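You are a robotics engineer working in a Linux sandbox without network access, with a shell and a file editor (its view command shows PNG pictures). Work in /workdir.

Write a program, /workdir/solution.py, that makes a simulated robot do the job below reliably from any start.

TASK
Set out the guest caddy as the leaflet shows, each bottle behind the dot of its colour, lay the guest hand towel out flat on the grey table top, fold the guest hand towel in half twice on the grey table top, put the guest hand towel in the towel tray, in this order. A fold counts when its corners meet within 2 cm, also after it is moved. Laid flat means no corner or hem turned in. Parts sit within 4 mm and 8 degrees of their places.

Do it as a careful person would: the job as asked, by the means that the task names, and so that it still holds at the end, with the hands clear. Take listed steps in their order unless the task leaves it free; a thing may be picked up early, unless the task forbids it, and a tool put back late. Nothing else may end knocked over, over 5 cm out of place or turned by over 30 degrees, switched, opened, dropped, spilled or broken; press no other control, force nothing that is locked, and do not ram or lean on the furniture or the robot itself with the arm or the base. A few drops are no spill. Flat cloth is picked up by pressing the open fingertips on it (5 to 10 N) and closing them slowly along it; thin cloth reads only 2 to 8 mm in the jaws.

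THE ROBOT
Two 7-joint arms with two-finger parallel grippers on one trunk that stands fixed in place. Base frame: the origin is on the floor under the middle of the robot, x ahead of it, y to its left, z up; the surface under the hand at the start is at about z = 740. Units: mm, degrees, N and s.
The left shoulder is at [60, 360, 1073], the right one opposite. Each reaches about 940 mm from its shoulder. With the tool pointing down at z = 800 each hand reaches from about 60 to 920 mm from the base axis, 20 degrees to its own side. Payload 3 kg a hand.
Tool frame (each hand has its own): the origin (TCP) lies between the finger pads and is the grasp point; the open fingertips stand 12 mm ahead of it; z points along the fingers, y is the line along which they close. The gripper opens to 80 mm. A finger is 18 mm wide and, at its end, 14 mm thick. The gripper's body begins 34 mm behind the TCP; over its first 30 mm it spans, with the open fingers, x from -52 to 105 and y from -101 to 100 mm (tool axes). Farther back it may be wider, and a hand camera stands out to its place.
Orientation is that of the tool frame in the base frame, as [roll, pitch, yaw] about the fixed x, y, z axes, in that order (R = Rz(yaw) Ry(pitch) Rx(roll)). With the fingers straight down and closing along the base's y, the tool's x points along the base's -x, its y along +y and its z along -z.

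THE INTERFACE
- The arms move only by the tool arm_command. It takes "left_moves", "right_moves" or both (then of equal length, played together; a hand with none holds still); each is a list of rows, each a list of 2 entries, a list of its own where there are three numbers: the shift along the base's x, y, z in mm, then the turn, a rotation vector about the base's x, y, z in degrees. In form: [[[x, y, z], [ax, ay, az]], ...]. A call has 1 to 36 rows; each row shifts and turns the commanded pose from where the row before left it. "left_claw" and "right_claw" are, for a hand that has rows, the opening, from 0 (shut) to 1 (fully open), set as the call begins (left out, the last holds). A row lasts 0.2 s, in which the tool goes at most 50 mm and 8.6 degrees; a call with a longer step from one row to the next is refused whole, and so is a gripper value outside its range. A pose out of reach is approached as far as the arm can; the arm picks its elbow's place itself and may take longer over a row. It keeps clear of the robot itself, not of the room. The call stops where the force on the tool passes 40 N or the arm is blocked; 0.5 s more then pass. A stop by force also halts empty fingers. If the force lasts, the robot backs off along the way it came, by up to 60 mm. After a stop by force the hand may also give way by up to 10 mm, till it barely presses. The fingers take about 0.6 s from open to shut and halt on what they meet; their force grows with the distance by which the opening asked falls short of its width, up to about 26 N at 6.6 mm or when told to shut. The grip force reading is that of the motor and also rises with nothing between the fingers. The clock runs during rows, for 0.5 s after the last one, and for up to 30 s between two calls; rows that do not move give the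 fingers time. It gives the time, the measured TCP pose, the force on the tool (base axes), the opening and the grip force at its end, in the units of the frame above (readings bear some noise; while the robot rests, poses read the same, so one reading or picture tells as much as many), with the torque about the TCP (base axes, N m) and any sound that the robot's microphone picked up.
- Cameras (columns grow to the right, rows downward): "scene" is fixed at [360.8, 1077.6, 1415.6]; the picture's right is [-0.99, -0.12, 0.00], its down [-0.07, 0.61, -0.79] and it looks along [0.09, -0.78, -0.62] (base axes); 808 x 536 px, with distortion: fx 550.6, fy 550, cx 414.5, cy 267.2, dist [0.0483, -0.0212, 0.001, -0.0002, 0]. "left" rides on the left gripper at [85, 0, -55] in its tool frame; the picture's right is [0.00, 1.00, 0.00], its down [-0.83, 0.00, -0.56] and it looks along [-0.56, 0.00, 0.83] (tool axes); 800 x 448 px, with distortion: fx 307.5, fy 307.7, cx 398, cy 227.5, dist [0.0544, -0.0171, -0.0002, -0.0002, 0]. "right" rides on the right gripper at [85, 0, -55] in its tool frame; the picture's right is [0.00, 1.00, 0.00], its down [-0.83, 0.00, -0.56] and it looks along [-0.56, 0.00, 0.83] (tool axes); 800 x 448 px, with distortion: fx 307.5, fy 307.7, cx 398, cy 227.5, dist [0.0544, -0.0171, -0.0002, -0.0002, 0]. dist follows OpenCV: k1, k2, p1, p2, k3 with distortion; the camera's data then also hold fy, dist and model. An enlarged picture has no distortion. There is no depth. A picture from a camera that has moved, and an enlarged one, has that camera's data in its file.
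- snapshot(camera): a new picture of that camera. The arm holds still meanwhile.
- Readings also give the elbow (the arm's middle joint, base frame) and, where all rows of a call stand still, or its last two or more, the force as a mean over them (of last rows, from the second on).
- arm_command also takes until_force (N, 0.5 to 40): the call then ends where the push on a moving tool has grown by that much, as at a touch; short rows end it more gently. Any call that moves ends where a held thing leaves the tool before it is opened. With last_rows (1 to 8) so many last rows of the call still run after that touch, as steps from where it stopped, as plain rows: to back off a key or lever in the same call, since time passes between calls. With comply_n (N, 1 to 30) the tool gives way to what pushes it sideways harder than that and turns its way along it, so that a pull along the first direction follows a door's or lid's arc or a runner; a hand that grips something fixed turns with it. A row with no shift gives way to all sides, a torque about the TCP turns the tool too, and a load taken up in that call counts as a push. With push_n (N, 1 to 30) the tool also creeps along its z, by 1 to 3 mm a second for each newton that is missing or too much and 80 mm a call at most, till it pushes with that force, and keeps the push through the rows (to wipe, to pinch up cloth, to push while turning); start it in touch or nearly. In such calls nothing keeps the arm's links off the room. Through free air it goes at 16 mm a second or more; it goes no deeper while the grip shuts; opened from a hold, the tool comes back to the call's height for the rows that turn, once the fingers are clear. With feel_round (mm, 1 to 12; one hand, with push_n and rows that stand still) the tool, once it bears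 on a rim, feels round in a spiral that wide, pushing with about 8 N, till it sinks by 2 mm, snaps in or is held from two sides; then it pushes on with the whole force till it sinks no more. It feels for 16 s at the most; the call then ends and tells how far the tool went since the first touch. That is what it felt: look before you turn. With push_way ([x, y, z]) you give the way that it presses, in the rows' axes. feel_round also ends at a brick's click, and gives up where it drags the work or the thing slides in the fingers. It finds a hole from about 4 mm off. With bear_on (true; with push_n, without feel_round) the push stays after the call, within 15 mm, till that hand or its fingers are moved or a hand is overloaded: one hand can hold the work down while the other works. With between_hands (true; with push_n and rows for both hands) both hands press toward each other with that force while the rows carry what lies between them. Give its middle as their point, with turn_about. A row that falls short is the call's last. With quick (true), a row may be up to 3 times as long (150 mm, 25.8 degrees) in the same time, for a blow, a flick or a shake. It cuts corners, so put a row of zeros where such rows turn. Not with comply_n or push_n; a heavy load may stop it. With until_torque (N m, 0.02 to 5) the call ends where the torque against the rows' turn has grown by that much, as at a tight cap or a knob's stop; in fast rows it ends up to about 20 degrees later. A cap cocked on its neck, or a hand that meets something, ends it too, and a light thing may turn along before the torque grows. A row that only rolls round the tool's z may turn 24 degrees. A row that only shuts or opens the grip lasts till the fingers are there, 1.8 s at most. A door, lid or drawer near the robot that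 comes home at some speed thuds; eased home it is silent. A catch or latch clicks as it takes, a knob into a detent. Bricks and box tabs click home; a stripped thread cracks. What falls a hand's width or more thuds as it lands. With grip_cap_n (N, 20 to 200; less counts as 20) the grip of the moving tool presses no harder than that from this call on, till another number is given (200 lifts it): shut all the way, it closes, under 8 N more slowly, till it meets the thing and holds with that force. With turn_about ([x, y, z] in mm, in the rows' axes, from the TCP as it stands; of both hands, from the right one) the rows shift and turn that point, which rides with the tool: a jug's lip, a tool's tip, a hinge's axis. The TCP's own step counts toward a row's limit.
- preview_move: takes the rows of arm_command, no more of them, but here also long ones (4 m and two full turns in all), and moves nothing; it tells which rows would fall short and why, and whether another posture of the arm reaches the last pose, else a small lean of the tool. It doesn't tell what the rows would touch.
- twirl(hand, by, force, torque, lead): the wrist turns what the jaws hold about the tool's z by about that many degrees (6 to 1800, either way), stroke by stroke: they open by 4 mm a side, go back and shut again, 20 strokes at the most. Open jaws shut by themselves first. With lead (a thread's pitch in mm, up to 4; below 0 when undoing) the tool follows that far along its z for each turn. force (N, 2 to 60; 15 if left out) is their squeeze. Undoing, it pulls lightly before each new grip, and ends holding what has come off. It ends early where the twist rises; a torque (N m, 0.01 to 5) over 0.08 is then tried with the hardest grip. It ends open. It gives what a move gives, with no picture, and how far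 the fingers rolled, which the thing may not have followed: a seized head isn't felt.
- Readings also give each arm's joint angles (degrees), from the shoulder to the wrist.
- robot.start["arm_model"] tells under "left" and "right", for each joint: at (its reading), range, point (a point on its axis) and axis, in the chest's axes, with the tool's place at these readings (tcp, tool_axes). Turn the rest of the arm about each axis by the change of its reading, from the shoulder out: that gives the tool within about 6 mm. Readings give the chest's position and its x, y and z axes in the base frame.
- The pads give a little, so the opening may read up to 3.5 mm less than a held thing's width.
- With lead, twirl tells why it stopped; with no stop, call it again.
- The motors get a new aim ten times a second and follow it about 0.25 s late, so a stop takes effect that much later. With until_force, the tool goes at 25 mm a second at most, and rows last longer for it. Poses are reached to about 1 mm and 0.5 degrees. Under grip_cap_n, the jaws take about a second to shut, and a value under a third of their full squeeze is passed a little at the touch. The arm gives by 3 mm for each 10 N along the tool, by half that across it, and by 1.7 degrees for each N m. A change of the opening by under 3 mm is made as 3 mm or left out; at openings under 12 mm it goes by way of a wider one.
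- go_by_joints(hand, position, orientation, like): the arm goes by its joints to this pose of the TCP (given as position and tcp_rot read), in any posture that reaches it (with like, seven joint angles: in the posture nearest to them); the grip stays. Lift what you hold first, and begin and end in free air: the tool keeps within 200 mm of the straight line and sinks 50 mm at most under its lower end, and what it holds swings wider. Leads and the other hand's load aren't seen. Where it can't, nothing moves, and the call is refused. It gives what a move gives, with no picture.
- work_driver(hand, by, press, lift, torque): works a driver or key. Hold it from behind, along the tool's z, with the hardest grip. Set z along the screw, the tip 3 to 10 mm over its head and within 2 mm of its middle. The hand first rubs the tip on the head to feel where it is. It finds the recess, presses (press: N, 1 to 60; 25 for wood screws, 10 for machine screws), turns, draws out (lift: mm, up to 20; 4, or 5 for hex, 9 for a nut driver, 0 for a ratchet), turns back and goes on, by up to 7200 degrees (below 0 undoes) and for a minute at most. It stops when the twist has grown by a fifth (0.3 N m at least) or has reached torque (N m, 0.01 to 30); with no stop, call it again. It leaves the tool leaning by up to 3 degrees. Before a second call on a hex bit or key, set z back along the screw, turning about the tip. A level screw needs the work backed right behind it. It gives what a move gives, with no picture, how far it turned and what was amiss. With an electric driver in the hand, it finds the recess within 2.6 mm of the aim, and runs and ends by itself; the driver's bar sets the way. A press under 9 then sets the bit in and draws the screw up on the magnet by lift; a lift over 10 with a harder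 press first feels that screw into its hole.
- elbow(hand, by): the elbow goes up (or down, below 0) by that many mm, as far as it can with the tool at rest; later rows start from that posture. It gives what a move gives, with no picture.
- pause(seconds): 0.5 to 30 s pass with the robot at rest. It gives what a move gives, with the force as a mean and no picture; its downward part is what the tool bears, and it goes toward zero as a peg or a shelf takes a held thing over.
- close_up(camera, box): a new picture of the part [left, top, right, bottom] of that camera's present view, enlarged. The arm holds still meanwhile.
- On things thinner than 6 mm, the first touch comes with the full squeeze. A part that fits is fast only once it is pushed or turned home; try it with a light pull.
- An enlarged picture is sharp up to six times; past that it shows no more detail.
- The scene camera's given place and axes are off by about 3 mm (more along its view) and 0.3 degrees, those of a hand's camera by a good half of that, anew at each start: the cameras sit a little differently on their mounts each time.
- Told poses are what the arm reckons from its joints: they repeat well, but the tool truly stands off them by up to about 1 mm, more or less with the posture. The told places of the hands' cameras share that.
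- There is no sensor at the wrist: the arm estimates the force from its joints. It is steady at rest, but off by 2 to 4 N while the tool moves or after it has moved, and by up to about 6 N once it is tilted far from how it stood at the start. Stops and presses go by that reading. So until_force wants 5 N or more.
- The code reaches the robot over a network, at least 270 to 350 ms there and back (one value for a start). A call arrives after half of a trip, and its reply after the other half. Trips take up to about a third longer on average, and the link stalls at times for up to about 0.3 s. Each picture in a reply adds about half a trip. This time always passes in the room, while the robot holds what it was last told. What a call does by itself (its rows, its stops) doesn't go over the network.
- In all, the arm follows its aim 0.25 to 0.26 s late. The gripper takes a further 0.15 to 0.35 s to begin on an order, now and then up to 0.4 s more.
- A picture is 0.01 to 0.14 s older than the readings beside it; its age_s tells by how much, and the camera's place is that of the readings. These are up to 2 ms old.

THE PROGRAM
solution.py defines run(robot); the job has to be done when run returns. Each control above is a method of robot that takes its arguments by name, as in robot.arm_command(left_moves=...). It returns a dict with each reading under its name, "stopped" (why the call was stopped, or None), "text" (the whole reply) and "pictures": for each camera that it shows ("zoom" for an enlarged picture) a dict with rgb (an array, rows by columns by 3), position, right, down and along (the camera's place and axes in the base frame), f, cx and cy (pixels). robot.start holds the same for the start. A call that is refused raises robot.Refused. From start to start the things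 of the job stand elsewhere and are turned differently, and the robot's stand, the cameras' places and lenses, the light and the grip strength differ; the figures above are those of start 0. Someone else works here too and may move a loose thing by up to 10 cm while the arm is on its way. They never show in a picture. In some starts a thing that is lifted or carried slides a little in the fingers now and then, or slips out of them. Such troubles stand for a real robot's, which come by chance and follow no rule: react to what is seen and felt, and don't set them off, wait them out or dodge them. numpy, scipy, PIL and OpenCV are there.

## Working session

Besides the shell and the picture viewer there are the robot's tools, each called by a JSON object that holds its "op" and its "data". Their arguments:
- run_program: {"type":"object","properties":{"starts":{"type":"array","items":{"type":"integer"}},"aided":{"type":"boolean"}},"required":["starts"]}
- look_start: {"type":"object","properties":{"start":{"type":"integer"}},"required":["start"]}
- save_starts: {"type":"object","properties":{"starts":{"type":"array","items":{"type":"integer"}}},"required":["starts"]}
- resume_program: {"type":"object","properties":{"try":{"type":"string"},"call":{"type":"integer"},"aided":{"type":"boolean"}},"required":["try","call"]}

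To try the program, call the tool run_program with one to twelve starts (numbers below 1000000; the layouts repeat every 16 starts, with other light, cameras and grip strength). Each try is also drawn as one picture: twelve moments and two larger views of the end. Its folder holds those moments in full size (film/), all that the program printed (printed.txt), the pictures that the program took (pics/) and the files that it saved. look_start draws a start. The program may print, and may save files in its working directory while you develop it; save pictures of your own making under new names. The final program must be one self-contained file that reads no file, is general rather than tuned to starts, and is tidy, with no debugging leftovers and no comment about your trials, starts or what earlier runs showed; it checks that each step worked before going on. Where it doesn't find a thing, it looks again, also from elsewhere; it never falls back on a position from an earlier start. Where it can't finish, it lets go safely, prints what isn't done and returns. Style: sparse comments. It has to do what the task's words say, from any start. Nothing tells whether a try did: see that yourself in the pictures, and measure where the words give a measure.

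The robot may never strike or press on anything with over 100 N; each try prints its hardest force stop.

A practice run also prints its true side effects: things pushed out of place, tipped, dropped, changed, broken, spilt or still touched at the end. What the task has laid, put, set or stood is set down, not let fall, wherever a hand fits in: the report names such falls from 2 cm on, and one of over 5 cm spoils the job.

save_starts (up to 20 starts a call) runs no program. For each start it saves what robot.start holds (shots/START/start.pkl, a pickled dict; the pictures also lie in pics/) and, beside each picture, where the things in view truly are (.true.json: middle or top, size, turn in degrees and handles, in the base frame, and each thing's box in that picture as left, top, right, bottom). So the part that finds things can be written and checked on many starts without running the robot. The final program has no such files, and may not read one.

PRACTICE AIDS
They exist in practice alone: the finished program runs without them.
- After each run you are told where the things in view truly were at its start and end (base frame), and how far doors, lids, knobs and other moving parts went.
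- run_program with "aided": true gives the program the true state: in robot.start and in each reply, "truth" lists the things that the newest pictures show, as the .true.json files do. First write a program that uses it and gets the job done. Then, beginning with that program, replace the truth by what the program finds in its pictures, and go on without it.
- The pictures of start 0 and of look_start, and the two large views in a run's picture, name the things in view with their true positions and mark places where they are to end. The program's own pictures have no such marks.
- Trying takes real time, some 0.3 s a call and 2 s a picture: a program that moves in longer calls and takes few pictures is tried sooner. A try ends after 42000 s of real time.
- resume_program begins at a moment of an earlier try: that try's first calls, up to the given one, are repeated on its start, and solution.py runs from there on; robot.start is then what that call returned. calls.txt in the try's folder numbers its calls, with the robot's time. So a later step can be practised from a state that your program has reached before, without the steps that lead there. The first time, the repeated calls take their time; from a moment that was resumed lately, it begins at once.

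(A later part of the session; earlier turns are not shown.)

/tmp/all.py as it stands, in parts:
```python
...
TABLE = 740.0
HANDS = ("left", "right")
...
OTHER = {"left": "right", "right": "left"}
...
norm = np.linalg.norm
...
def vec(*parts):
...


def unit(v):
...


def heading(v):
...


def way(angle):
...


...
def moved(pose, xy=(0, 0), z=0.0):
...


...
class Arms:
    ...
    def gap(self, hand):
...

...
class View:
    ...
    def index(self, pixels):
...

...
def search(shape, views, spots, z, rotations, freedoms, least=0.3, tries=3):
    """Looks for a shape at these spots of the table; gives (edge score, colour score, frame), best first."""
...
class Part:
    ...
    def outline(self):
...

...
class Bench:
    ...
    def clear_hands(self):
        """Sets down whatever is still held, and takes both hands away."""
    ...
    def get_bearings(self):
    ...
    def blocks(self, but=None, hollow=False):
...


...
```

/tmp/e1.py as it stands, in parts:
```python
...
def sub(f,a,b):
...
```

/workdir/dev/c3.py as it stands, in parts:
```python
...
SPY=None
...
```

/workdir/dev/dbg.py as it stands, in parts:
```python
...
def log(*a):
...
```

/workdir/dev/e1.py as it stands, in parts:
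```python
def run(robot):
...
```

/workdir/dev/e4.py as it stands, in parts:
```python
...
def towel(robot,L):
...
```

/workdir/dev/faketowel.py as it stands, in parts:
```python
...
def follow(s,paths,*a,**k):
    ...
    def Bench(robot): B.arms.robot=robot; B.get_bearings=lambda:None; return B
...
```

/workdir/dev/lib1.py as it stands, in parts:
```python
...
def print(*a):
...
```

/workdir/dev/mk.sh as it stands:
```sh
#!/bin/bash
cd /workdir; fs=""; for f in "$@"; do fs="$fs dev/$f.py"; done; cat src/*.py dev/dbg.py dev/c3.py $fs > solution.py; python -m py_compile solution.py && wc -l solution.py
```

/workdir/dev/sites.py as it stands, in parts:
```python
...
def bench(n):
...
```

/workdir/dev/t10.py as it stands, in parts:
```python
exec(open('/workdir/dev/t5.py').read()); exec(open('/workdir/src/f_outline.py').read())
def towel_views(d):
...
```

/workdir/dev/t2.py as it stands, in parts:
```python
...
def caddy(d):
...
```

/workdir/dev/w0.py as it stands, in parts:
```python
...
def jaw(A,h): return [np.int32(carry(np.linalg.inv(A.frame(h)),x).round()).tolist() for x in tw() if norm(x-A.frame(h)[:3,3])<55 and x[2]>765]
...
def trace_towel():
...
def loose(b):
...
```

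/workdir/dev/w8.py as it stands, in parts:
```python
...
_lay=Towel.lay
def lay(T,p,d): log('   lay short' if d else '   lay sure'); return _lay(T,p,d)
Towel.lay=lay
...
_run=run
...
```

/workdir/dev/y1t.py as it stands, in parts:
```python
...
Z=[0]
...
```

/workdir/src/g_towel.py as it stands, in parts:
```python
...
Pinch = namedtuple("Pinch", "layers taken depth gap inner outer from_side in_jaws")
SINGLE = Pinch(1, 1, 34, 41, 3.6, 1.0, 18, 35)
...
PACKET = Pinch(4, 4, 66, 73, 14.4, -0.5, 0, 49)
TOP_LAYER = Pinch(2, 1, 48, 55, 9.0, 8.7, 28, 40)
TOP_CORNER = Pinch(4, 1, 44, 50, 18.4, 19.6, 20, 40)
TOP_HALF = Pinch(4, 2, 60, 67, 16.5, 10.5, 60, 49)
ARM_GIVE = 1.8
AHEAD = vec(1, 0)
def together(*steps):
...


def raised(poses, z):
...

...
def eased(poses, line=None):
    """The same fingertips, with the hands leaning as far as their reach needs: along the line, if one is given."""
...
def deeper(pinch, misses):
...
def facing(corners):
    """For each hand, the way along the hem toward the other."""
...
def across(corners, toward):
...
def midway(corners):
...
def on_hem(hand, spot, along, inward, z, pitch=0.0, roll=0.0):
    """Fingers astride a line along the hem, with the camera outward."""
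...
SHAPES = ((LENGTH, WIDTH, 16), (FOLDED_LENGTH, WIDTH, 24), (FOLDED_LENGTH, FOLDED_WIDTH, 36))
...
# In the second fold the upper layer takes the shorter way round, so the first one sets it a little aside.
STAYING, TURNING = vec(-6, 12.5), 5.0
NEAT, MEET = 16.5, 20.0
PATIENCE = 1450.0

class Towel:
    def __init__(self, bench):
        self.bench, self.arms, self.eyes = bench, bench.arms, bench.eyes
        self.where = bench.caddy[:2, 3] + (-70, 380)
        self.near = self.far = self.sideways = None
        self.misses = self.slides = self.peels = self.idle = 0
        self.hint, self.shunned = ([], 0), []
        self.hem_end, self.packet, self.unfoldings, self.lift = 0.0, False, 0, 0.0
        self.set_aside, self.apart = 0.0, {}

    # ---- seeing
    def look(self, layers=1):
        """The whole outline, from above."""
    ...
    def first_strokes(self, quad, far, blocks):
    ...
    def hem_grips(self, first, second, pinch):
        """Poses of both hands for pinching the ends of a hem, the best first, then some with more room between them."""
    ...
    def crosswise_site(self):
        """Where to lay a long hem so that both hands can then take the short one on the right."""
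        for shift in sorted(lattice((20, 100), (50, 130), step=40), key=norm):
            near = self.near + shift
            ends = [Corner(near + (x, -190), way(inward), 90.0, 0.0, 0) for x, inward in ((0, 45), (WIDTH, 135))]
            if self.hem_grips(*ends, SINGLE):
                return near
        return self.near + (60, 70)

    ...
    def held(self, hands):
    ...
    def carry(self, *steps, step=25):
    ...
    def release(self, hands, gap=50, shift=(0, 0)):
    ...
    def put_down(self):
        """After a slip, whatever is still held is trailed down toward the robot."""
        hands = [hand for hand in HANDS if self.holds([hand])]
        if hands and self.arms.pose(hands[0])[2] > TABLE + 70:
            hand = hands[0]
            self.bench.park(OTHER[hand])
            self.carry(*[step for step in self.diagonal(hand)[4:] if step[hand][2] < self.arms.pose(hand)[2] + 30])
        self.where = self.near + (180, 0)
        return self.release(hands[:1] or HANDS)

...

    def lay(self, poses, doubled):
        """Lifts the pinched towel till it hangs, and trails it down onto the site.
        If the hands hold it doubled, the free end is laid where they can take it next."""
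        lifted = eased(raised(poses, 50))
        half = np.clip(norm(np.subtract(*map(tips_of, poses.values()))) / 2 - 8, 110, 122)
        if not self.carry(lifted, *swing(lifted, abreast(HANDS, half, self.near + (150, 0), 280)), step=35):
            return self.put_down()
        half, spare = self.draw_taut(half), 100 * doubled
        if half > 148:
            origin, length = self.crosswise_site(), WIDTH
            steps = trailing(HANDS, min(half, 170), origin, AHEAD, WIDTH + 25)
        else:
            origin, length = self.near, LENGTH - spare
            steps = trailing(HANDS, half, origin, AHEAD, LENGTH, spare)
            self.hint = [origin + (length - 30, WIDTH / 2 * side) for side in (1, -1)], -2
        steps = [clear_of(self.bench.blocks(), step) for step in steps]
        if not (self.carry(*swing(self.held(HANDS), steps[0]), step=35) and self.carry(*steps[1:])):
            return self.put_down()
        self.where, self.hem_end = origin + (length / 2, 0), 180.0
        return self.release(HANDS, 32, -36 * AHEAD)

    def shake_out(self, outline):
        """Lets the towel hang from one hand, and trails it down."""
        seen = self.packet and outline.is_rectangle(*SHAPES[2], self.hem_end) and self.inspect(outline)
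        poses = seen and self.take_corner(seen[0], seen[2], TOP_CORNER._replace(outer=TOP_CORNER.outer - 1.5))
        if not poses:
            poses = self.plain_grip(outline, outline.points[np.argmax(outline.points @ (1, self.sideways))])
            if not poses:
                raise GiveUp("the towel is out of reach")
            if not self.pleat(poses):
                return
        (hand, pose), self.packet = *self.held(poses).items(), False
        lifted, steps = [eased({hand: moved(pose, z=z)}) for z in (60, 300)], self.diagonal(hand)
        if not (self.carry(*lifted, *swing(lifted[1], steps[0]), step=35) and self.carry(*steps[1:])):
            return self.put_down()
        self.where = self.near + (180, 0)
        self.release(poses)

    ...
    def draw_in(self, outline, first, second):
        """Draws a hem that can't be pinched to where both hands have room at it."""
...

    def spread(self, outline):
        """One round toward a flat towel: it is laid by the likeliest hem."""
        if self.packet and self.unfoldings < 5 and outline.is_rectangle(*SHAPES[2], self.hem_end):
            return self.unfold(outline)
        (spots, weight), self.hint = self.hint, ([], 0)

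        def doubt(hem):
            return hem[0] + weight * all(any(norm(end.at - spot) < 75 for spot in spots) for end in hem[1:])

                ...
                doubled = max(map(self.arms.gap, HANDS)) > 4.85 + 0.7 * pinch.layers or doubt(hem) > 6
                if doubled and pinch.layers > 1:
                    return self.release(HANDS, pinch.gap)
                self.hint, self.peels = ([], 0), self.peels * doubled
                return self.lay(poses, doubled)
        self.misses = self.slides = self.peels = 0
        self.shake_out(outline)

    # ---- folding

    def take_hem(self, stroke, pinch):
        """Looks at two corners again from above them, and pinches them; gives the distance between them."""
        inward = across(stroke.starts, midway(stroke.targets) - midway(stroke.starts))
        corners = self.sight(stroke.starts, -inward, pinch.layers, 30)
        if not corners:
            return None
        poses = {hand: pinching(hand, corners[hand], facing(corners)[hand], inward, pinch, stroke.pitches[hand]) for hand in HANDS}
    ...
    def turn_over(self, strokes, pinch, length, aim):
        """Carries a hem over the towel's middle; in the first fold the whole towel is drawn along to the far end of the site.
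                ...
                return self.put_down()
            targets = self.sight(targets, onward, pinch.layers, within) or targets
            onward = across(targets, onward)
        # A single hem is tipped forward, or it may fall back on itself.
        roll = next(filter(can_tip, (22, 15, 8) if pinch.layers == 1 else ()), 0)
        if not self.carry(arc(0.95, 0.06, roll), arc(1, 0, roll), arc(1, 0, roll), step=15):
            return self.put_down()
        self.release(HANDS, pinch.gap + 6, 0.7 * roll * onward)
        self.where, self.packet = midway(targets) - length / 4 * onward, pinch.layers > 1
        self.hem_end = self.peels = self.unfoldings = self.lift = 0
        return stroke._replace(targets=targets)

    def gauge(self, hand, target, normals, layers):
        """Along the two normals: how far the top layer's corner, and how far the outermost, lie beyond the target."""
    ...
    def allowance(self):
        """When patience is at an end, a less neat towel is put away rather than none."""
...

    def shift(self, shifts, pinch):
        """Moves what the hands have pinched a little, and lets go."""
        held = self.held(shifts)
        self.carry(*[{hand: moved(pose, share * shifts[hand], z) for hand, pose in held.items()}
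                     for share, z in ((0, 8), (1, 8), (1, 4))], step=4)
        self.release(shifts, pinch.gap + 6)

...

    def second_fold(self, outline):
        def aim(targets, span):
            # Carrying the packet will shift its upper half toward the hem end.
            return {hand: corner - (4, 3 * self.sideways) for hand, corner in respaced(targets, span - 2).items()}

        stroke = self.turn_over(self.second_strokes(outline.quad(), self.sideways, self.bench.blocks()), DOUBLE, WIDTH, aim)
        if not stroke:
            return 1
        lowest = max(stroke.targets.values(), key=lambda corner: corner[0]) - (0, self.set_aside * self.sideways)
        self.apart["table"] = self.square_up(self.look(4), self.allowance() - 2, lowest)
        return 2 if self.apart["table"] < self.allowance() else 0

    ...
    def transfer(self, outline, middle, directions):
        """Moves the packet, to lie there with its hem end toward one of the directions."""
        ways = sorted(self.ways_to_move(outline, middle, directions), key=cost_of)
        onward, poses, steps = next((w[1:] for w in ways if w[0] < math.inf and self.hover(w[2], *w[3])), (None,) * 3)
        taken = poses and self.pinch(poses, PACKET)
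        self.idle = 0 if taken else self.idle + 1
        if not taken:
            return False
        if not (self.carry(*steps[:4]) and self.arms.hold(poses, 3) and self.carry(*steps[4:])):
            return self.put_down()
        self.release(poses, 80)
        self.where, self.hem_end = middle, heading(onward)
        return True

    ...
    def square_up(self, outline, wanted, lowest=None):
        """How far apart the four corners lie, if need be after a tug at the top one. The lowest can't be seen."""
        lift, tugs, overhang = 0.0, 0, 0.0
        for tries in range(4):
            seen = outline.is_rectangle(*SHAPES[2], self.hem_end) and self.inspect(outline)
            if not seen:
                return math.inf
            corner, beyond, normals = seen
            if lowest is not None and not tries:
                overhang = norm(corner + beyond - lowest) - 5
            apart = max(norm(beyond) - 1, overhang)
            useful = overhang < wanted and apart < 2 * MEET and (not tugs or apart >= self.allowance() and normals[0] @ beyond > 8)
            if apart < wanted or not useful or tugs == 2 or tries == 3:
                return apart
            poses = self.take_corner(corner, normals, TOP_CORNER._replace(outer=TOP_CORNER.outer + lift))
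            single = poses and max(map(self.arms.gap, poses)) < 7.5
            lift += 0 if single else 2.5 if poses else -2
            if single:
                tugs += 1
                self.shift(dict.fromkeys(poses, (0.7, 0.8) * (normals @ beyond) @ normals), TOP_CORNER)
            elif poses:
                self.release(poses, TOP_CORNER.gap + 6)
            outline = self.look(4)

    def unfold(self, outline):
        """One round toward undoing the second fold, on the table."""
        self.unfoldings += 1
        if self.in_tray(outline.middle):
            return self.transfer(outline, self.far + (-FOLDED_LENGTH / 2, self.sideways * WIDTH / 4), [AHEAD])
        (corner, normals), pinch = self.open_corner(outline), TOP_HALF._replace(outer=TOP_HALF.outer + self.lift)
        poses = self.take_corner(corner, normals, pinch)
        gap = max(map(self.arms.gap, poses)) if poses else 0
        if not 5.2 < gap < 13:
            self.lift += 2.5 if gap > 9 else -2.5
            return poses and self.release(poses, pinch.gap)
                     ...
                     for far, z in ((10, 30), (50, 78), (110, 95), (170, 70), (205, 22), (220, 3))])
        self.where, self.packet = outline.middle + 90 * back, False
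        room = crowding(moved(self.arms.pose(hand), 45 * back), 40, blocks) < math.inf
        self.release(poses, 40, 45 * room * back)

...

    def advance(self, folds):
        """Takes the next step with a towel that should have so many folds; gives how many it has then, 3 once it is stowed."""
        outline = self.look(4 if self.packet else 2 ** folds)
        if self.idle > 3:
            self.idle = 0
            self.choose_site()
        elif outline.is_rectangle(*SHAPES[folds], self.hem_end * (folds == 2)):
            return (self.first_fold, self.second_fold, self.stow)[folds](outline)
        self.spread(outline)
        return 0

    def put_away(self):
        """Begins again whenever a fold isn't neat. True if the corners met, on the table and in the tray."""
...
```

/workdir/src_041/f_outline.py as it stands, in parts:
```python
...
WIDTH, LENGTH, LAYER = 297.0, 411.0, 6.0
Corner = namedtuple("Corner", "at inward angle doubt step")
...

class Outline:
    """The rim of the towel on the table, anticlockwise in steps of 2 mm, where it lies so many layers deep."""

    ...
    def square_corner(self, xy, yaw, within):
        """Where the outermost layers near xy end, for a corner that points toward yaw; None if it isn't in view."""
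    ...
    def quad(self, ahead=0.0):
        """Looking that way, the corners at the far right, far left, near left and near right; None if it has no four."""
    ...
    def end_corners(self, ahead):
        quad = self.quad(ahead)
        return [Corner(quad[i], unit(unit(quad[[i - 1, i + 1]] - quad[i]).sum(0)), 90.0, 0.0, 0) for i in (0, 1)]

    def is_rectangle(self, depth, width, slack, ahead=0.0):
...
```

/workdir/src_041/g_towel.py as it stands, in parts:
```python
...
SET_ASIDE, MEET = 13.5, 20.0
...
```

```bash
cd /workdir; cp -r src src_042; cat > /tmp/e43.py <<'E'
exec(open('/tmp/e1.py').read().split("g='/workdir")[0])
g='/workdir/src/g_towel.py'; f='/workdir/src/f_outline.py'
s=open(g).read()
def cut(a,b,new):
    s=open(g).read(); i=s.index(a); j=s.index(b,i); open(g,'w').write(s[:i]+new+s[j:])

sub(f,'''        quad = self.quad(ahead)
        return [Corner(quad[i], unit(unit(quad[[i - 1, i + 1]] - quad[i]).sum(0)), 90.0, 0.0, 0) for i in (0, 1)]
''','''        """The right and the left end of a short hem that lies that way, if one does."""
        for _ in range(2):
            ends = [self.square_corner(self.middle, ahead + side, LENGTH) for side in (-45, 45)]
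            if any(end is None for end in ends):
                return None
            ahead = heading(ends[1] - ends[0]) - 90
        return ends if abs(norm(ends[1] - ends[0]) - WIDTH) < 35 else None
''')
sub(f,'''class Outline:
''','''def hem_between(first, second):
    return [Corner(end, way(heading(second - first) + turn), 90.0, 0.0, 0) for end, turn in ((first, 45), (second, 135))]


class Outline:
''')
sub(g,'''TOP_LAYER = Pinch(2, 1, 48, 55, 9.0, 8.7, 28, 40)''','''TOP_LAYER = Pinch(2, 1, 48, 55, 9.0, 9.7, 28, 40)''')
sub(g,'''TOP_HALF = Pinch(4, 2, 60, 67, 16.5, 10.5, 60, 49)''','''TOP_HALF = Pinch(4, 2, 60, 67, 18.0, 14.5, 55, 49)''')
sub(g,'''STAYING, TURNING = vec(-6, 12.5), 5.0
NEAT, MEET = 16.5, 20.0
PATIENCE = 1450.0''','''SET_ASIDE = 11.0
MEET, PATIENCE = 20.0, 1450.0''')
sub(g,'''        self.misses = self.slides = self.peels = self.idle = 0
        self.hint, self.shunned = ([], 0), []
        self.hem_end, self.packet, self.unfoldings, self.lift = 0.0, False, 0, 0.0
        self.set_aside, self.apart = 0.0, {}
''','''        self.misses = self.slides = self.idle = self.crosswise = 0
        self.hint, self.shunned = ([], 0), []
        self.least_area, self.set_aside, self.apart = 0.977, 0.0, {}

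    def note(self, where, layers=1, hem_end=0.0):
        """Notes how the towel has been left."""
        self.where, self.layers, self.hem_end = where, layers, hem_end
        self.upper_hem, self.tries, self.lift = None, 0, 0.0
''')
sub(g,'''        self.where = bench.caddy[:2, 3] + (-70, 380)
''','''        self.note(bench.caddy[:2, 3] + (-70, 380))
''')
sub(g,'''            ends = [Corner(near + (x, -190), way(inward), 90.0, 0.0, 0) for x, inward in ((0, 45), (WIDTH, 135))]
            if self.hem_grips(*ends, SINGLE):''','''            if self.hem_grips(*hem_between(near + (0, -190), near + (WIDTH, -190)), SINGLE):''')
sub(g,'''        self.where = self.near + (180, 0)
        return self.release(hands[:1] or HANDS)''','''        self.note(self.near + (180, 0), 4 if self.layers == 4 else 1, self.hem_end)
        return self.release(hands[:1] or HANDS)''')
sub(g,'''    def lay(self, poses, doubled):
        """Lifts the pinched towel till it hangs, and trails it down onto the site.
        If the hands hold it doubled, the free end is laid where they can take it next."""
        lifted = eased(raised(poses, 50))
''','''    def lay(self, poses, doubled=False, farther=0):
        """Lifts the pinched towel till it hangs, and trails it down onto the site.
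        If the hands hold it doubled, the free end is laid where they can take it next."""
        lifted, two_hems = eased(raised(poses, 50)), min(map(self.arms.gap, HANDS)) > 6.5
''')
sub(g,'''        if half > 148:
            origin, length''','''        self.crosswise = self.crosswise + 1 if half > 148 else 0
        if self.crosswise:
            origin, length''')
sub(g,'''origin, length = self.near, LENGTH - spare''','''origin, length = self.near + (farther, 0), LENGTH - spare''')
sub(g,'''        self.where, self.hem_end = origin + (length / 2, 0), 180.0
''','''        self.note(origin + (length / 2, 0), 1, 180.0 * two_hems)
''')
sub(g,'''seen = self.packet and outline.is_rectangle''','''seen = self.layers == 4 and outline.is_rectangle''')
sub(g,'''        (hand, pose), self.packet = *self.held(poses).items(), False
        lifted, steps''','''        (hand, pose), self.crosswise = *self.held(poses).items(), 0
        self.note(self.near + (180, 0))
        lifted, steps''')
sub(g,'''            return self.put_down()
        self.where = self.near + (180, 0)
        self.release(poses)
''','''            return self.put_down()
        self.release(poses)
''')
cut('''    def spread(self, outline):''','''    # ---- folding''','''    def peel(self, ends):
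        """One try at laying a towel that is folded once by its upper hem."""
        pinch = TOP_LAYER._replace(outer=TOP_LAYER.outer + self.lift, from_side=TOP_LAYER.from_side + 8 * self.tries)
        self.upper_hem, self.tries = None, self.tries + 1
        poses = next(filter(self.hover, self.hem_grips(*hem_between(*ends), pinch)), None)
        if not (poses and self.pinch(poses, pinch)):
            self.lift -= 1.5
        elif max(map(self.arms.gap, HANDS)) > 7.3:
            self.lift += 2
            self.release(HANDS, pinch.gap)
        else:
            self.lay(poses, farther=20)

    def lay_by_hem(self, outline):
        """One try at laying the towel by its likeliest hem; False if none can be reached."""
        (spots, weight), self.hint = self.hint, ([], 0)

        def doubt(hem):
            return hem[0] + weight * all(any(norm(end.at - spot) < 75 for spot in spots) for end in hem[1:])

        pinch, longest = deeper(SINGLE, self.misses), 345 if self.crosswise > 1 else math.inf
        hems = sorted((hem for hem in outline.hems() if norm(hem[1].at - hem[2].at) < longest), key=doubt)[:8]
        for hem in hems:
            ends, second_best = hem[1:], doubt(hem) > doubt(hems[0]) + 0.7
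            if second_best and (outline.area < 0.7 or self.crosswise > 1) and self.slides < 2:
                self.slides += 1
                if self.draw_in(outline, *hems[0][1:]):
                    return True
            poses = next(filter(self.hover, self.hem_grips(*ends, pinch)), None)
            if poses:
                self.slides, self.hint = 0, ([end.at for end in ends], 2 * self.misses - 1)
                if self.pinch(poses, pinch):
                    self.hint = [], 0
                    self.lay(poses, max(map(self.arms.gap, HANDS)) > 5.55 or doubt(hem) > 6)
                return True
        return False

    def spread(self, outline):
        """One round toward a flat towel."""
        if self.layers == 4 and self.tries < 5 and outline.is_rectangle(*SHAPES[2], self.hem_end):
            return self.unfold(outline)
        halved = self.layers == 2 or outline.is_rectangle(*SHAPES[1])
        ends = halved and self.tries < 4 and (self.upper_hem or outline.end_corners(self.hem_end))
        if ends:
            return self.peel(ends)
        layered = self.layers == 4 or any(outline.is_rectangle(*SHAPES[1], ahead) for ahead in (0, 90))
        missed = self.misses > 3 or self.misses and outline.points[:, 0].min() < self.bench.edge
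        if layered or missed or not self.lay_by_hem(outline):
            self.misses = self.slides = 0
            self.shake_out(outline)

''')
sub(g,'''        self.where, self.packet = midway(targets) - length / 4 * onward, pinch.layers > 1
        self.hem_end = self.peels = self.unfoldings = self.lift = 0
''','''        self.note(midway(targets) - length / 4 * onward, 2 * pinch.layers)
''')
cut('''    def shift(self, shifts, pinch):''','''    def second_fold(''','''    def judge(self, stroke, lead):
        """From the upper hem after the first fold: how far apart corners lie, or will after the second."""
        targets, along, onward = stroke.targets, facing(stroke.targets), across(stroke.targets, AHEAD)
        normals = {hand: np.array([onward, -along[hand]]) for hand in HANDS}
        self.arms.follow(together(eased({hand: on_hem(hand, targets[hand] + (55, -22) @ normals[hand], along[hand], onward,
                                                      TABLE + 135, stroke.pitches[hand]) for hand in HANDS})), gap=80)
        seen = {hand: self.gauge(hand, targets[hand], normals[hand], 2) for hand in HANDS}
        if not all(seen.values()):
            return math.inf
        self.upper_hem = [targets[hand] + (seen[hand][1][0], seen[hand][0][1] + 6) @ normals[hand] for hand in ("right", "left")]
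        staying, turning = (seen[hand][0] + (1.5, 2) for hand in (lead, OTHER[lead]))
        upper = vec(staying @ (1, 0.69) + 0.64 * turning[0] - 1, staying @ (0.36, -0.9) + 26.5)
        self.set_aside = staying[1]
        return max(norm(staying) + 3, norm(upper) - 1, norm(turning) - 2)

    def first_fold(self, outline):
        lead = "left" if self.sideways > 0 else "right"

        def aim(targets, span):
            along, onward = facing(targets)[OTHER[lead]], across(targets, AHEAD)
            slack = max(1, norm(np.subtract(*targets.values())) - span)
            # A thin grip holds less of the hem.
            ahead = {hand: np.interp(self.arms.gap(hand), (3.1, 4.3), (7, 0)) for hand in HANDS}
            return {hand: targets[hand] + (SET_ASIDE + sense * slack / 2) * along + (ahead[hand] - short) * onward
                    for hand, sense, short in ((lead, -1, 7), (OTHER[lead], 1, 13))}

        stroke = self.turn_over(self.first_strokes(outline.quad(), self.far, self.bench.blocks()), SINGLE, LENGTH, aim)
        return 1 if stroke and self.judge(stroke, lead) < self.allowance() else 0

''')
sub(g,'''        self.where, self.hem_end = middle, heading(onward)
''','''        self.note(middle, 4, heading(onward))
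''')
sub(g,'''                self.shift(dict.fromkeys(poses, (0.7, 0.8) * (normals @ beyond) @ normals), TOP_CORNER)
            elif poses:
                self.release''','''                (hand, pose), shift = *self.held(poses).items(), (0.7, 0.8) * (normals @ beyond) @ normals
                self.carry(*[{hand: moved(pose, share * shift, z)} for share, z in ((0, 8), (1, 8), (1, 4))], step=4)
            if poses:
                self.release''')
sub(g,'''        self.unfoldings += 1
''','''        self.tries += 1
''')
sub(g,'''        if not 5.2 < gap < 13:
            self.lift += 2.5 if gap > 9 else -2.5''','''        if not 5.8 < gap < 10.7:
            self.lift += 2 if gap > 9 else -2''')
sub(g,'''        self.where, self.packet = outline.middle + 90 * back, False
''','''        self.note(outline.middle + 90 * back, 2, heading(normals[0]))
''')
sub(g,'''        outline = self.look(4 if self.packet else 2 ** folds)
''','''        outline = self.look(self.layers)
''')
sub(g,'''        elif outline.is_rectangle(*SHAPES[folds], self.hem_end * (folds == 2)):
''','''        elif outline.is_rectangle(*SHAPES[folds], self.hem_end * (folds == 2)) and (folds or self.is_flat(outline)):
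''')
sub(g,'''    def advance(self, folds):''','''    def is_flat(self, outline):
        """A corner that is turned in takes a little from the area. The limit gives way, as the cameras' scale isn't exact."""
        flat = outline.area > self.least_area
        self.least_area -= 0.005 * (not flat)
        return flat

    def advance(self, folds):''')
E
python /tmp/e43.py; grep -nE "packet|peels|unfoldings|NEAT|STAYING|TURNING|even_out" src/*.py dev/w0.py dev/w8.py dev/y1t.py dev/faketowel.py; cat dev/y1t.py
```

```text
src/g_towel.py:612:            # Carrying the packet will shift its upper half toward the hem end.
src/g_towel.py:622:    # ---- the packet
src/g_towel.py:632:        """(cost, way, pinch, steps): the hem end is pinched, lifted till the packet hangs, and trailed down."""
src/g_towel.py:652:        """Moves the packet, to lie there with its hem end toward one of the directions."""
src/g_towel.py:666:        """Where the packet's two open sides meet, and their normals."""
src/g_towel.py:672:        """Where the packet's top corner lies, the way from there to the outermost, and the normals."""
src/g_towel.py:684:        """Pinches the packet's long open side near this corner; gives the hand and its pose if it holds."""
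dev/w0.py:19:    for n in ('put_down','drag','shake_out','even_out','unfold','transfer','draw_aside'): trace(Towel,n,args=False)
dev/y1t.py:20:    if not T.packet: R.poly=level_quad(T.far-(207,0),207)
exec(open('/workdir/dev/w7t.py').read().replace('LIMIT=560',''))
Z=[0]
_g2=Towel.gauge
def gauge(T,h,t,n,layers):
    r=_g2(T,h,t,n,layers)
    if layers==2:
        Z[0]+=1; lead=(h=='left')==(T.sideways>0)
        return (vec(-7,18 if Z[0]<3 else 10) if lead else vec(3,-20)),vec(0,0)
    return r
Towel.gauge=gauge
_pi=Towel.pinch
def pinch(T,p,g):
    r=_pi(T,p,g)
    for h in p: R.now[h+'_finger_gap']=4.3*g.taken
    return r
Towel.pinch=pinch
_un=Towel.unfold
def unfold(T,o):
    r=_un(T,o)
    if not T.packet: R.poly=level_quad(T.far-(207,0),207)
    return r
Towel.unfold=unfold
LIMIT=0
_pa2=Towel.put_away; PA=[0]
def put_away(T):
    PA[0]+=1
    if PA[0]%3==0: raise GiveUp('enough')
    return _pa2(T)
Towel.put_away=put_away
LIMIT=1
```

```bash
cd /workdir; python - <<'E'
import re,glob,ast
import numpy as np
rows=[]
for f in sorted(glob.glob('runs/042_start*/log.txt')):
    side=1; n=0
    for l in open(f):
        if 'choose_site' in l: side=int(re.search(r'\] (-?1) edge',l).group(1))
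        if 'pinch ->' in l and 'L1/1' in l: g=ast.literal_eval(re.search(r'gap(\[.*?\])',l).group(1)); pl=l
        if ' sight 25' in l: m=re.search(r'jaw (\[.*\]) (\[[\d., ]*\])',l); jaw=ast.literal_eval(m.group(1)); g2=ast.literal_eval(m.group(2))
        if 'look a' in l: lk=l
        if 'TRIM0' in l:
            a,b=[ast.literal_eval(x) for x in re.findall(r'\[.*?\]',l)[:2]]
            C=np.array(ast.literal_eval(re.search(r'(\[\[.*\]\])',lk).group(1))); near=C[np.argsort(C[:,0])[:2]]; near=near[np.argsort(-near[:,1])]
            for k,(e,role) in enumerate(((a,'S'),(b,'T'))):
                h=k if side>0 else 1-k
                rows.append((g[h],g2[h],role,n,e,jaw[h],near[h][2]-740,f[14:17]))
            n+=1
for r in sorted(rows): print(*r)
E
```

```text
2.9 2.9 S 1 [-5, 10, 3] [[4, 0, -12]] 6 208
2.9 2.9 T 1 [21, 22, 0] [[-5, 0, -7]] 11 222
2.9 2.9 T 1 [31, 34, 1] [[16, 0, -2]] 3 208
3.0 3.0 S 1 [-19, 7, 10] [[15, -1, 10]] 7 217
3.0 3.0 T 2 [-22, 17, 0] [[10, 0, -4]] 5 219
3.1 3.1 T 2 [-17, 14, 26] [[17, 0, -4]] 9 220
3.2 3.2 T 0 [5, 9, 5] [[14, 0, -5]] 14 222
3.2 3.2 T 1 [13, 17, 11] [[13, 1, 10]] 7 218
3.4 3.4 S 1 [-3, 10, 3] [[14, 0, 4]] 3 214
3.4 3.4 T 0 [4, 12, 6] [[14, 0, -4]] 5 214
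3.5 3.1 T 1 [-15, 13, 10] [[11, 0, -5]] 9 220
3.6 3.2 S 0 [0, 12, 5] [[13, 1, -1]] 5 224
3.6 3.4 S 1 [-3, 11, 11] [[17, 0, 0]] 3 215
4.0 3.6 T 1 [10, 21, 0] [[14, -1, -2]] 10 219
4.0 4.0 S 2 [-19, 14, 21] [[11, 1, 11]] 3 219
4.0 4.0 S 3 [1, 13, 10] [[12, 1, 10]] 3 219
4.2 3.2 T 0 [2, 7, 6] [[17, 1, -6]] 12 211
4.2 4.2 S 0 [-2, 3, 5] [[13, -1, 4]] 6 215
4.2 4.2 T 1 [1, 14, 14] [[15, 2, 12]] 5 211
4.2 4.2 T 1 [3, 15, 6] [[15, 1, 8]] 4 214
4.3 4.0 T 0 [26, 31, 0] [[15, 0, 4]] 3 219
4.3 4.3 S 1 [-7, 12, 12] [[17, -2, 11]] 3 224
4.4 4.4 S 0 [-1, 11, 9] [[13, -1, 13]] 3 210
4.4 4.4 T 1 [-13, 23, 18] [[9, 0, -2]] 8 217
4.4 4.4 T 1 [19, 19, 8] [[10, 1, 12]] 3 215
4.5 4.5 S 1 [-11, 12, 13] [[20, -2, 7]] 9 218
4.6 3.1 S 0 [-10, 11, 8] [[12, 0, -4]] 12 211
4.6 4.0 S 1 [-5, 17, 12] [[12, 1, 11]] 4 219
4.6 4.2 S 1 [-8, 18, 11] [[12, -2, 22]] 5 222
4.6 4.5 S 0 [-9, 11, 15] [[13, -1, 13]] 3 222
4.6 4.6 S 0 [-9, 16, 8] [[16, 2, 5]] 3 219
4.6 4.6 S 0 [-4, 11, 6] [[13, -1, -1]] 3 209
4.6 4.6 T 0 [-4, 14, 17] [[13, 1, 13]] 4 218
4.6 4.6 T 3 [17, 22, 0] [[10, -1, -4]] 12 219
4.7 3.1 S 1 [-11, 13, 3] [[13, -1, -4]] 17 220
4.7 4.7 S 0 [-5, 11, 8] [[9, -1, 12]] 3 220
4.7 4.7 T 0 [11, 17, 5] [[3, 0, -5]] 8 220
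4.8 3.4 S 0 [-12, 12, 8] [[16, 1, -5]] 14 214
4.8 4.4 S 2 [2, 18, 8] [[13, -1, 12]] 3 217
4.8 4.5 S 0 [-50, 9, 20] [[13, -1, 11]] 3 208
4.8 4.6 S 0 [-1, 7, 4] [[12, -1, -1]] 11 217
4.8 4.7 S 0 [0, 10, 9] [[16, -1, 13]] 3 218
4.8 4.8 T 0 [-3, 20, 21] [[-2, 1, 8]] 3 209
4.8 4.8 T 0 [0, 14, 16] [[13, 1, 12]] 6 210
4.8 4.8 T 2 [3, 16, 6] [[14, 2, 13]] 3 217
4.9 3.2 S 1 [-8, 9, 8] [[12, 0, -5]] 15 211
4.9 4.9 T 0 [5, 15, 13] [[15, 2, 6]] 3 217
5.0 5.0 T 0 [17, 22, 6] [[16, 3, 11]] 3 215
5.0 5.0 T 1 [15, 23, 8] [[8, 1, 2]] 14 224
5.1 3.1 S 2 [-6, 12, 4] [[14, 0, -4]] 17 220
5.1 4.5 T 0 [-54, 12, 18] [[11, 1, 14]] 3 208
6.8 4.7 T 0 [7, 16, 6] [[5, 1, 4]] 8 224
```

```bash
cd /workdir; python - <<'E'
exec(open('/tmp/e1.py').read().split("g='/workdir")[0])
sub('/workdir/src/g_towel.py','((lead, -1, 7), (OTHER[lead], 1, 13))','((lead, -1, 8), (OTHER[lead], 1, 14))')
sub('/workdir/dev/w0.py',"'even_out',","'judge','is_flat',")
sub('/workdir/dev/w8.py',"def lay(T,p,d): log('   lay short' if d else '   lay sure'); return _lay(T,p,d)","def lay(T,p,d=False,farther=0): log('   lay short' if d else '   lay sure'); return _lay(T,p,d,farther)")
sub('/workdir/dev/y1t.py',"if not T.packet:","if T.layers==2:")
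sub('/workdir/dev/y1t.py',"18 if Z[0]<3 else 10) if lead else vec(3,-20)","18 if Z[0]<3 else 10) if lead else vec(3,-16)")
E
cat > dev/y2.py <<'E'
LIMIT=560
@guarded
def run(robot):
    if 'truth' not in robot.start and 'R' not in globals(): return _run(robot._r)
    trace_towel()
    b=Bench(robot); b.get_bearings(); loose(b); T=Towel(b)
    try:
        while SPY.t<LIMIT: r=T.put_away(); log(SPY.n,SPY.t,'DONE',r); T.shunned=[]
    except GiveUp as e: log('GIVEUP',e)
    b.clear_hands()
E
cd dev; timeout 500 python faketowel.py w0.py,w8.py,y2.py,y1t.py 1 -v 2>&1 | cut -c1-170 | tail -70
```

```text
137 0.0 look a0.23 [198, 143, 198, 143] [[624, 14, 743], [624, 162, 743], [417, 162, 743], [417, 14, 743]] 1 750
146 0.0 pinch -> True  L4/4 d66 gap[11] [([13.4, -0.1], 0)] pitch[0] at[[590, 105]] 
BAD ['transfer', 'transfer', 'carry'] left [748.3 361.5 786.  -96.    0.    0. ] 606 -51
151 0.0 transfer -> True   
153 0.0 look a0.23 [197, 146, 197, 147] [[790, 274, 743], [816, 423, 743], [613, 459, 743], [587, 310, 743]] 1 750
154  gauge l 4 ([-2, -22], [1, 1]) truth low..top [[9, 4, 3]]
154 0.0 INSP tray [3, 23] [[-206, 0, 3], [-206, -152, 3], [0, -152, 3]] 256 [197, 146, 197, 147]
BAD ['take_corner', 'pinch', 'pinch'] left [777.9 385.  786.2 -10.2   0.2   1.1] 635 33
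163 0.0 pinch -> True  L4/1 d44 gap[11] [([22.8, 23.9], 0)] pitch[0] at[[778, 385]] 
BAD ['square_up', 'square_up', 'carry'] left [773.7 361.9 782.6 -10.2   0.2   1.1] 631 35
168 0.0 look a0.23 [197, 146, 197, 147] [[790, 274, 743], [816, 423, 743], [613, 459, 743], [587, 310, 743]] 1 750
169  gauge l 4 ([-2, -14], [1, 1]) truth low..top [[10, 4, 3]]
169 0.0 INSP tray [3, 15] [[-206, 0, 3], [-206, -152, 3], [0, -152, 3]] 256 [197, 146, 197, 147]
169 0.0 TRAY True 14.3 [[-206, 0, 3], [-206, -152, 3], [0, -152, 3]] 256
169 0.0 DONE True
170 0.0 choose_site -> None  [424.  14.] [624.  14.] 1 edge 388 cpu3
172 0.0 look a0.23 [197, 146, 197, 148] [[790, 274, 743], [816, 423, 743], [613, 459, 743], [587, 310, 743]] 1 750
   hems 30:6.4 12:6.5 3-:6.5 -2:6.5
BAD ['transfer', 'pinch', 'pinch'] left [ 770.1  372.4  793.6 -100.1   -9.7    1.7] 661 -56
BAD ['transfer', 'pinch', 'pinch'] left [ 770.1  372.4  775.3 -100.1   -9.7    1.7] 663 -56
181 0.0 pinch -> True  L4/4 d66 gap[11] [([19.4, 5.9], 0)] pitch[0] at[[770, 372]] 
BAD ['transfer', 'transfer', 'carry'] left [ 740.3  377.8  775.5 -100.1   -9.7    1.7] 633 -57
186 0.0 transfer -> True   
186 0.0 unfold -> True   
188 0.0 look a0.24 [197, 146, 197, 146] [[623, 12, 743], [623, 164, 743], [417, 164, 743], [417, 12, 743]] 1 750
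   hems 02:5.9 20:5.9 31:6.0 13:6.0
197 0.0 pinch -> True  L4/2 d60 gap[11] [([16.6, 13.5], 0)] pitch[0] at[[563, 136]] 
200 0.0 unfold -> None   
203 0.0 look a0.48 [203, 290, 202, 290] [[624, -134, 743], [624, 162, 743], [417, 162, 743], [417, -134, 743]] 1 750
   hems 23:2.0 01:2.0 2-:5.0 0-:5.2
212 0.0 pinch -> True  L2/1 d48 gap[11, 11] [([7.5, 8.1], 0), ([8.4, 9.0], 0)] pitch[0, 6] at[[600, -104], [600, 132]] 
   lay sure
215 0.0 draw_taut 110.00 -> 188.00   
222 0.0 look a1.01 [414, 300, 412, 300] [[835, -134, 743], [835, 162, 743], [424, 162, 743], [424, -134, 743]] 1 750
222 0.0 is_flat -> True   
233 0.0 pinch -> True  L1/1 d34 gap[11, 11] [([2.2, 0.0], 0), ([2.2, 0.0], 0)] pitch[0, 0] at[[437, 142], [437, -115]] 
239  sight 25 [[1, -1], [2, -1]] jaw [[], []] [4.3, 4.3]
244  gauge l 2 ([-7, 10], [0, 0]) truth low..top [[-3, 2, 3]]
244  gauge r 2 ([3, -16], [0, 0]) truth low..top [[2, 1, 3]]
244 0.0 judge -> 16.20   
244 0.0 ERR1 1 [-207, 0, 0] [-207, 0, 0]
247 0.0 look a0.48 [202, 290, 202, 290] [[624, -134, 743], [624, 162, 743], [417, 162, 743], [417, -134, 743]] 1 750
259 0.0 pinch -> True  L2/2 d56 gap[11, 11] [([9.6, 3.7], 0), ([6.9, 0.8], 0)] pitch[24, 6] at[[426, -112], [611, -110]] 
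265  sight 25 [[3, 1], [-1, -1]] jaw [[], []] [8.6, 8.6]
272 0.0 look a0.23 [197, 143, 198, 143] [[624, 14, 743], [624, 162, 743], [417, 162, 743], [417, 14, 743]] 1 750
273  gauge l 4 ([-2, -22], [1, 1]) truth low..top [[6, 3, 3]]
273 0.0 INSP table [3, 23] [[-207, 0, 3], [-207, -148, 3], [0, -148, 3]] 255 [197, 143, 198, 143] low [-9, 13] [4, -15]
282 0.0 pinch -> True  L4/1 d44 gap[11] [([16.8, 17.9], 0)] pitch[0] at[[596, 118]] 
287 0.0 look a0.23 [198, 143, 198, 143] [[624, 14, 743], [624, 162, 743], [417, 162, 743], [417, 14, 743]] 1 750
288  gauge l 4 ([-2, -14], [1, 1]) truth low..top [[6, 3, 3]]
288 0.0 INSP table [3, 15] [[-207, 0, 3], [-207, -148, 3], [0, -148, 3]] 255 [198, 143, 198, 143]
288 0.0 ERR2 True 14.3 [[-207, 0, 3], [-207, -148, 3], [0, -148, 3]] 255
290 0.0 look a0.23 [198, 143, 198, 143] [[624, 14, 743], [624, 162, 743], [417, 162, 743], [417, 14, 743]] 1 750
292 0.0 look a0.23 [198, 143, 198, 143] [[624, 14, 743], [624, 162, 743], [417, 162, 743], [417, 14, 743]] 1 750
301 0.0 pinch -> True  L4/4 d66 gap[11] [([13.4, -0.1], 0)] pitch[0] at[[590, 105]] 
BAD ['transfer', 'transfer', 'carry'] left [748.3 361.5 786.  -96.    0.    0. ] 606 -51
306 0.0 transfer -> True   
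308 0.0 look a0.23 [197, 146, 197, 147] [[790, 274, 743], [816, 423, 743], [613, 459, 743], [587, 310, 743]] 1 750
309  gauge l 4 ([-2, -22], [1, 1]) truth low..top [[9, 4, 3]]
309 0.0 INSP tray [3, 23] [[-206, 0, 3], [-206, -152, 3], [0, -152, 3]] 256 [197, 146, 197, 147]
BAD ['take_corner', 'pinch', 'pinch'] left [777.9 385.  786.2 -10.2   0.2   1.1] 635 33
318 0.0 pinch -> True  L4/1 d44 gap[11] [([22.8, 23.9], 0)] pitch[0] at[[778, 385]] 
BAD ['square_up', 'square_up', 'carry'] left [773.7 361.9 782.6 -10.2   0.2   1.1] 631 35
323 0.0 look a0.23 [197, 146, 197, 147] [[790, 274, 743], [816, 423, 743], [613, 459, 743], [587, 310, 743]] 1 750
324  gauge l 4 ([-2, -14], [1, 1]) truth low..top [[10, 4, 3]]
324 0.0 INSP tray [3, 15] [[-206, 0, 3], [-206, -152, 3], [0, -152, 3]] 256 [197, 146, 197, 147]
324 0.0 TRAY True 14.3 [[-206, 0, 3], [-206, -152, 3], [0, -152, 3]] 256
324 0.0 DONE True
GIVEUP enough
  t 985
```

```bash
cd /workdir; dev/mk.sh w0 w8 y2
```

```text
2548 solution.py
```

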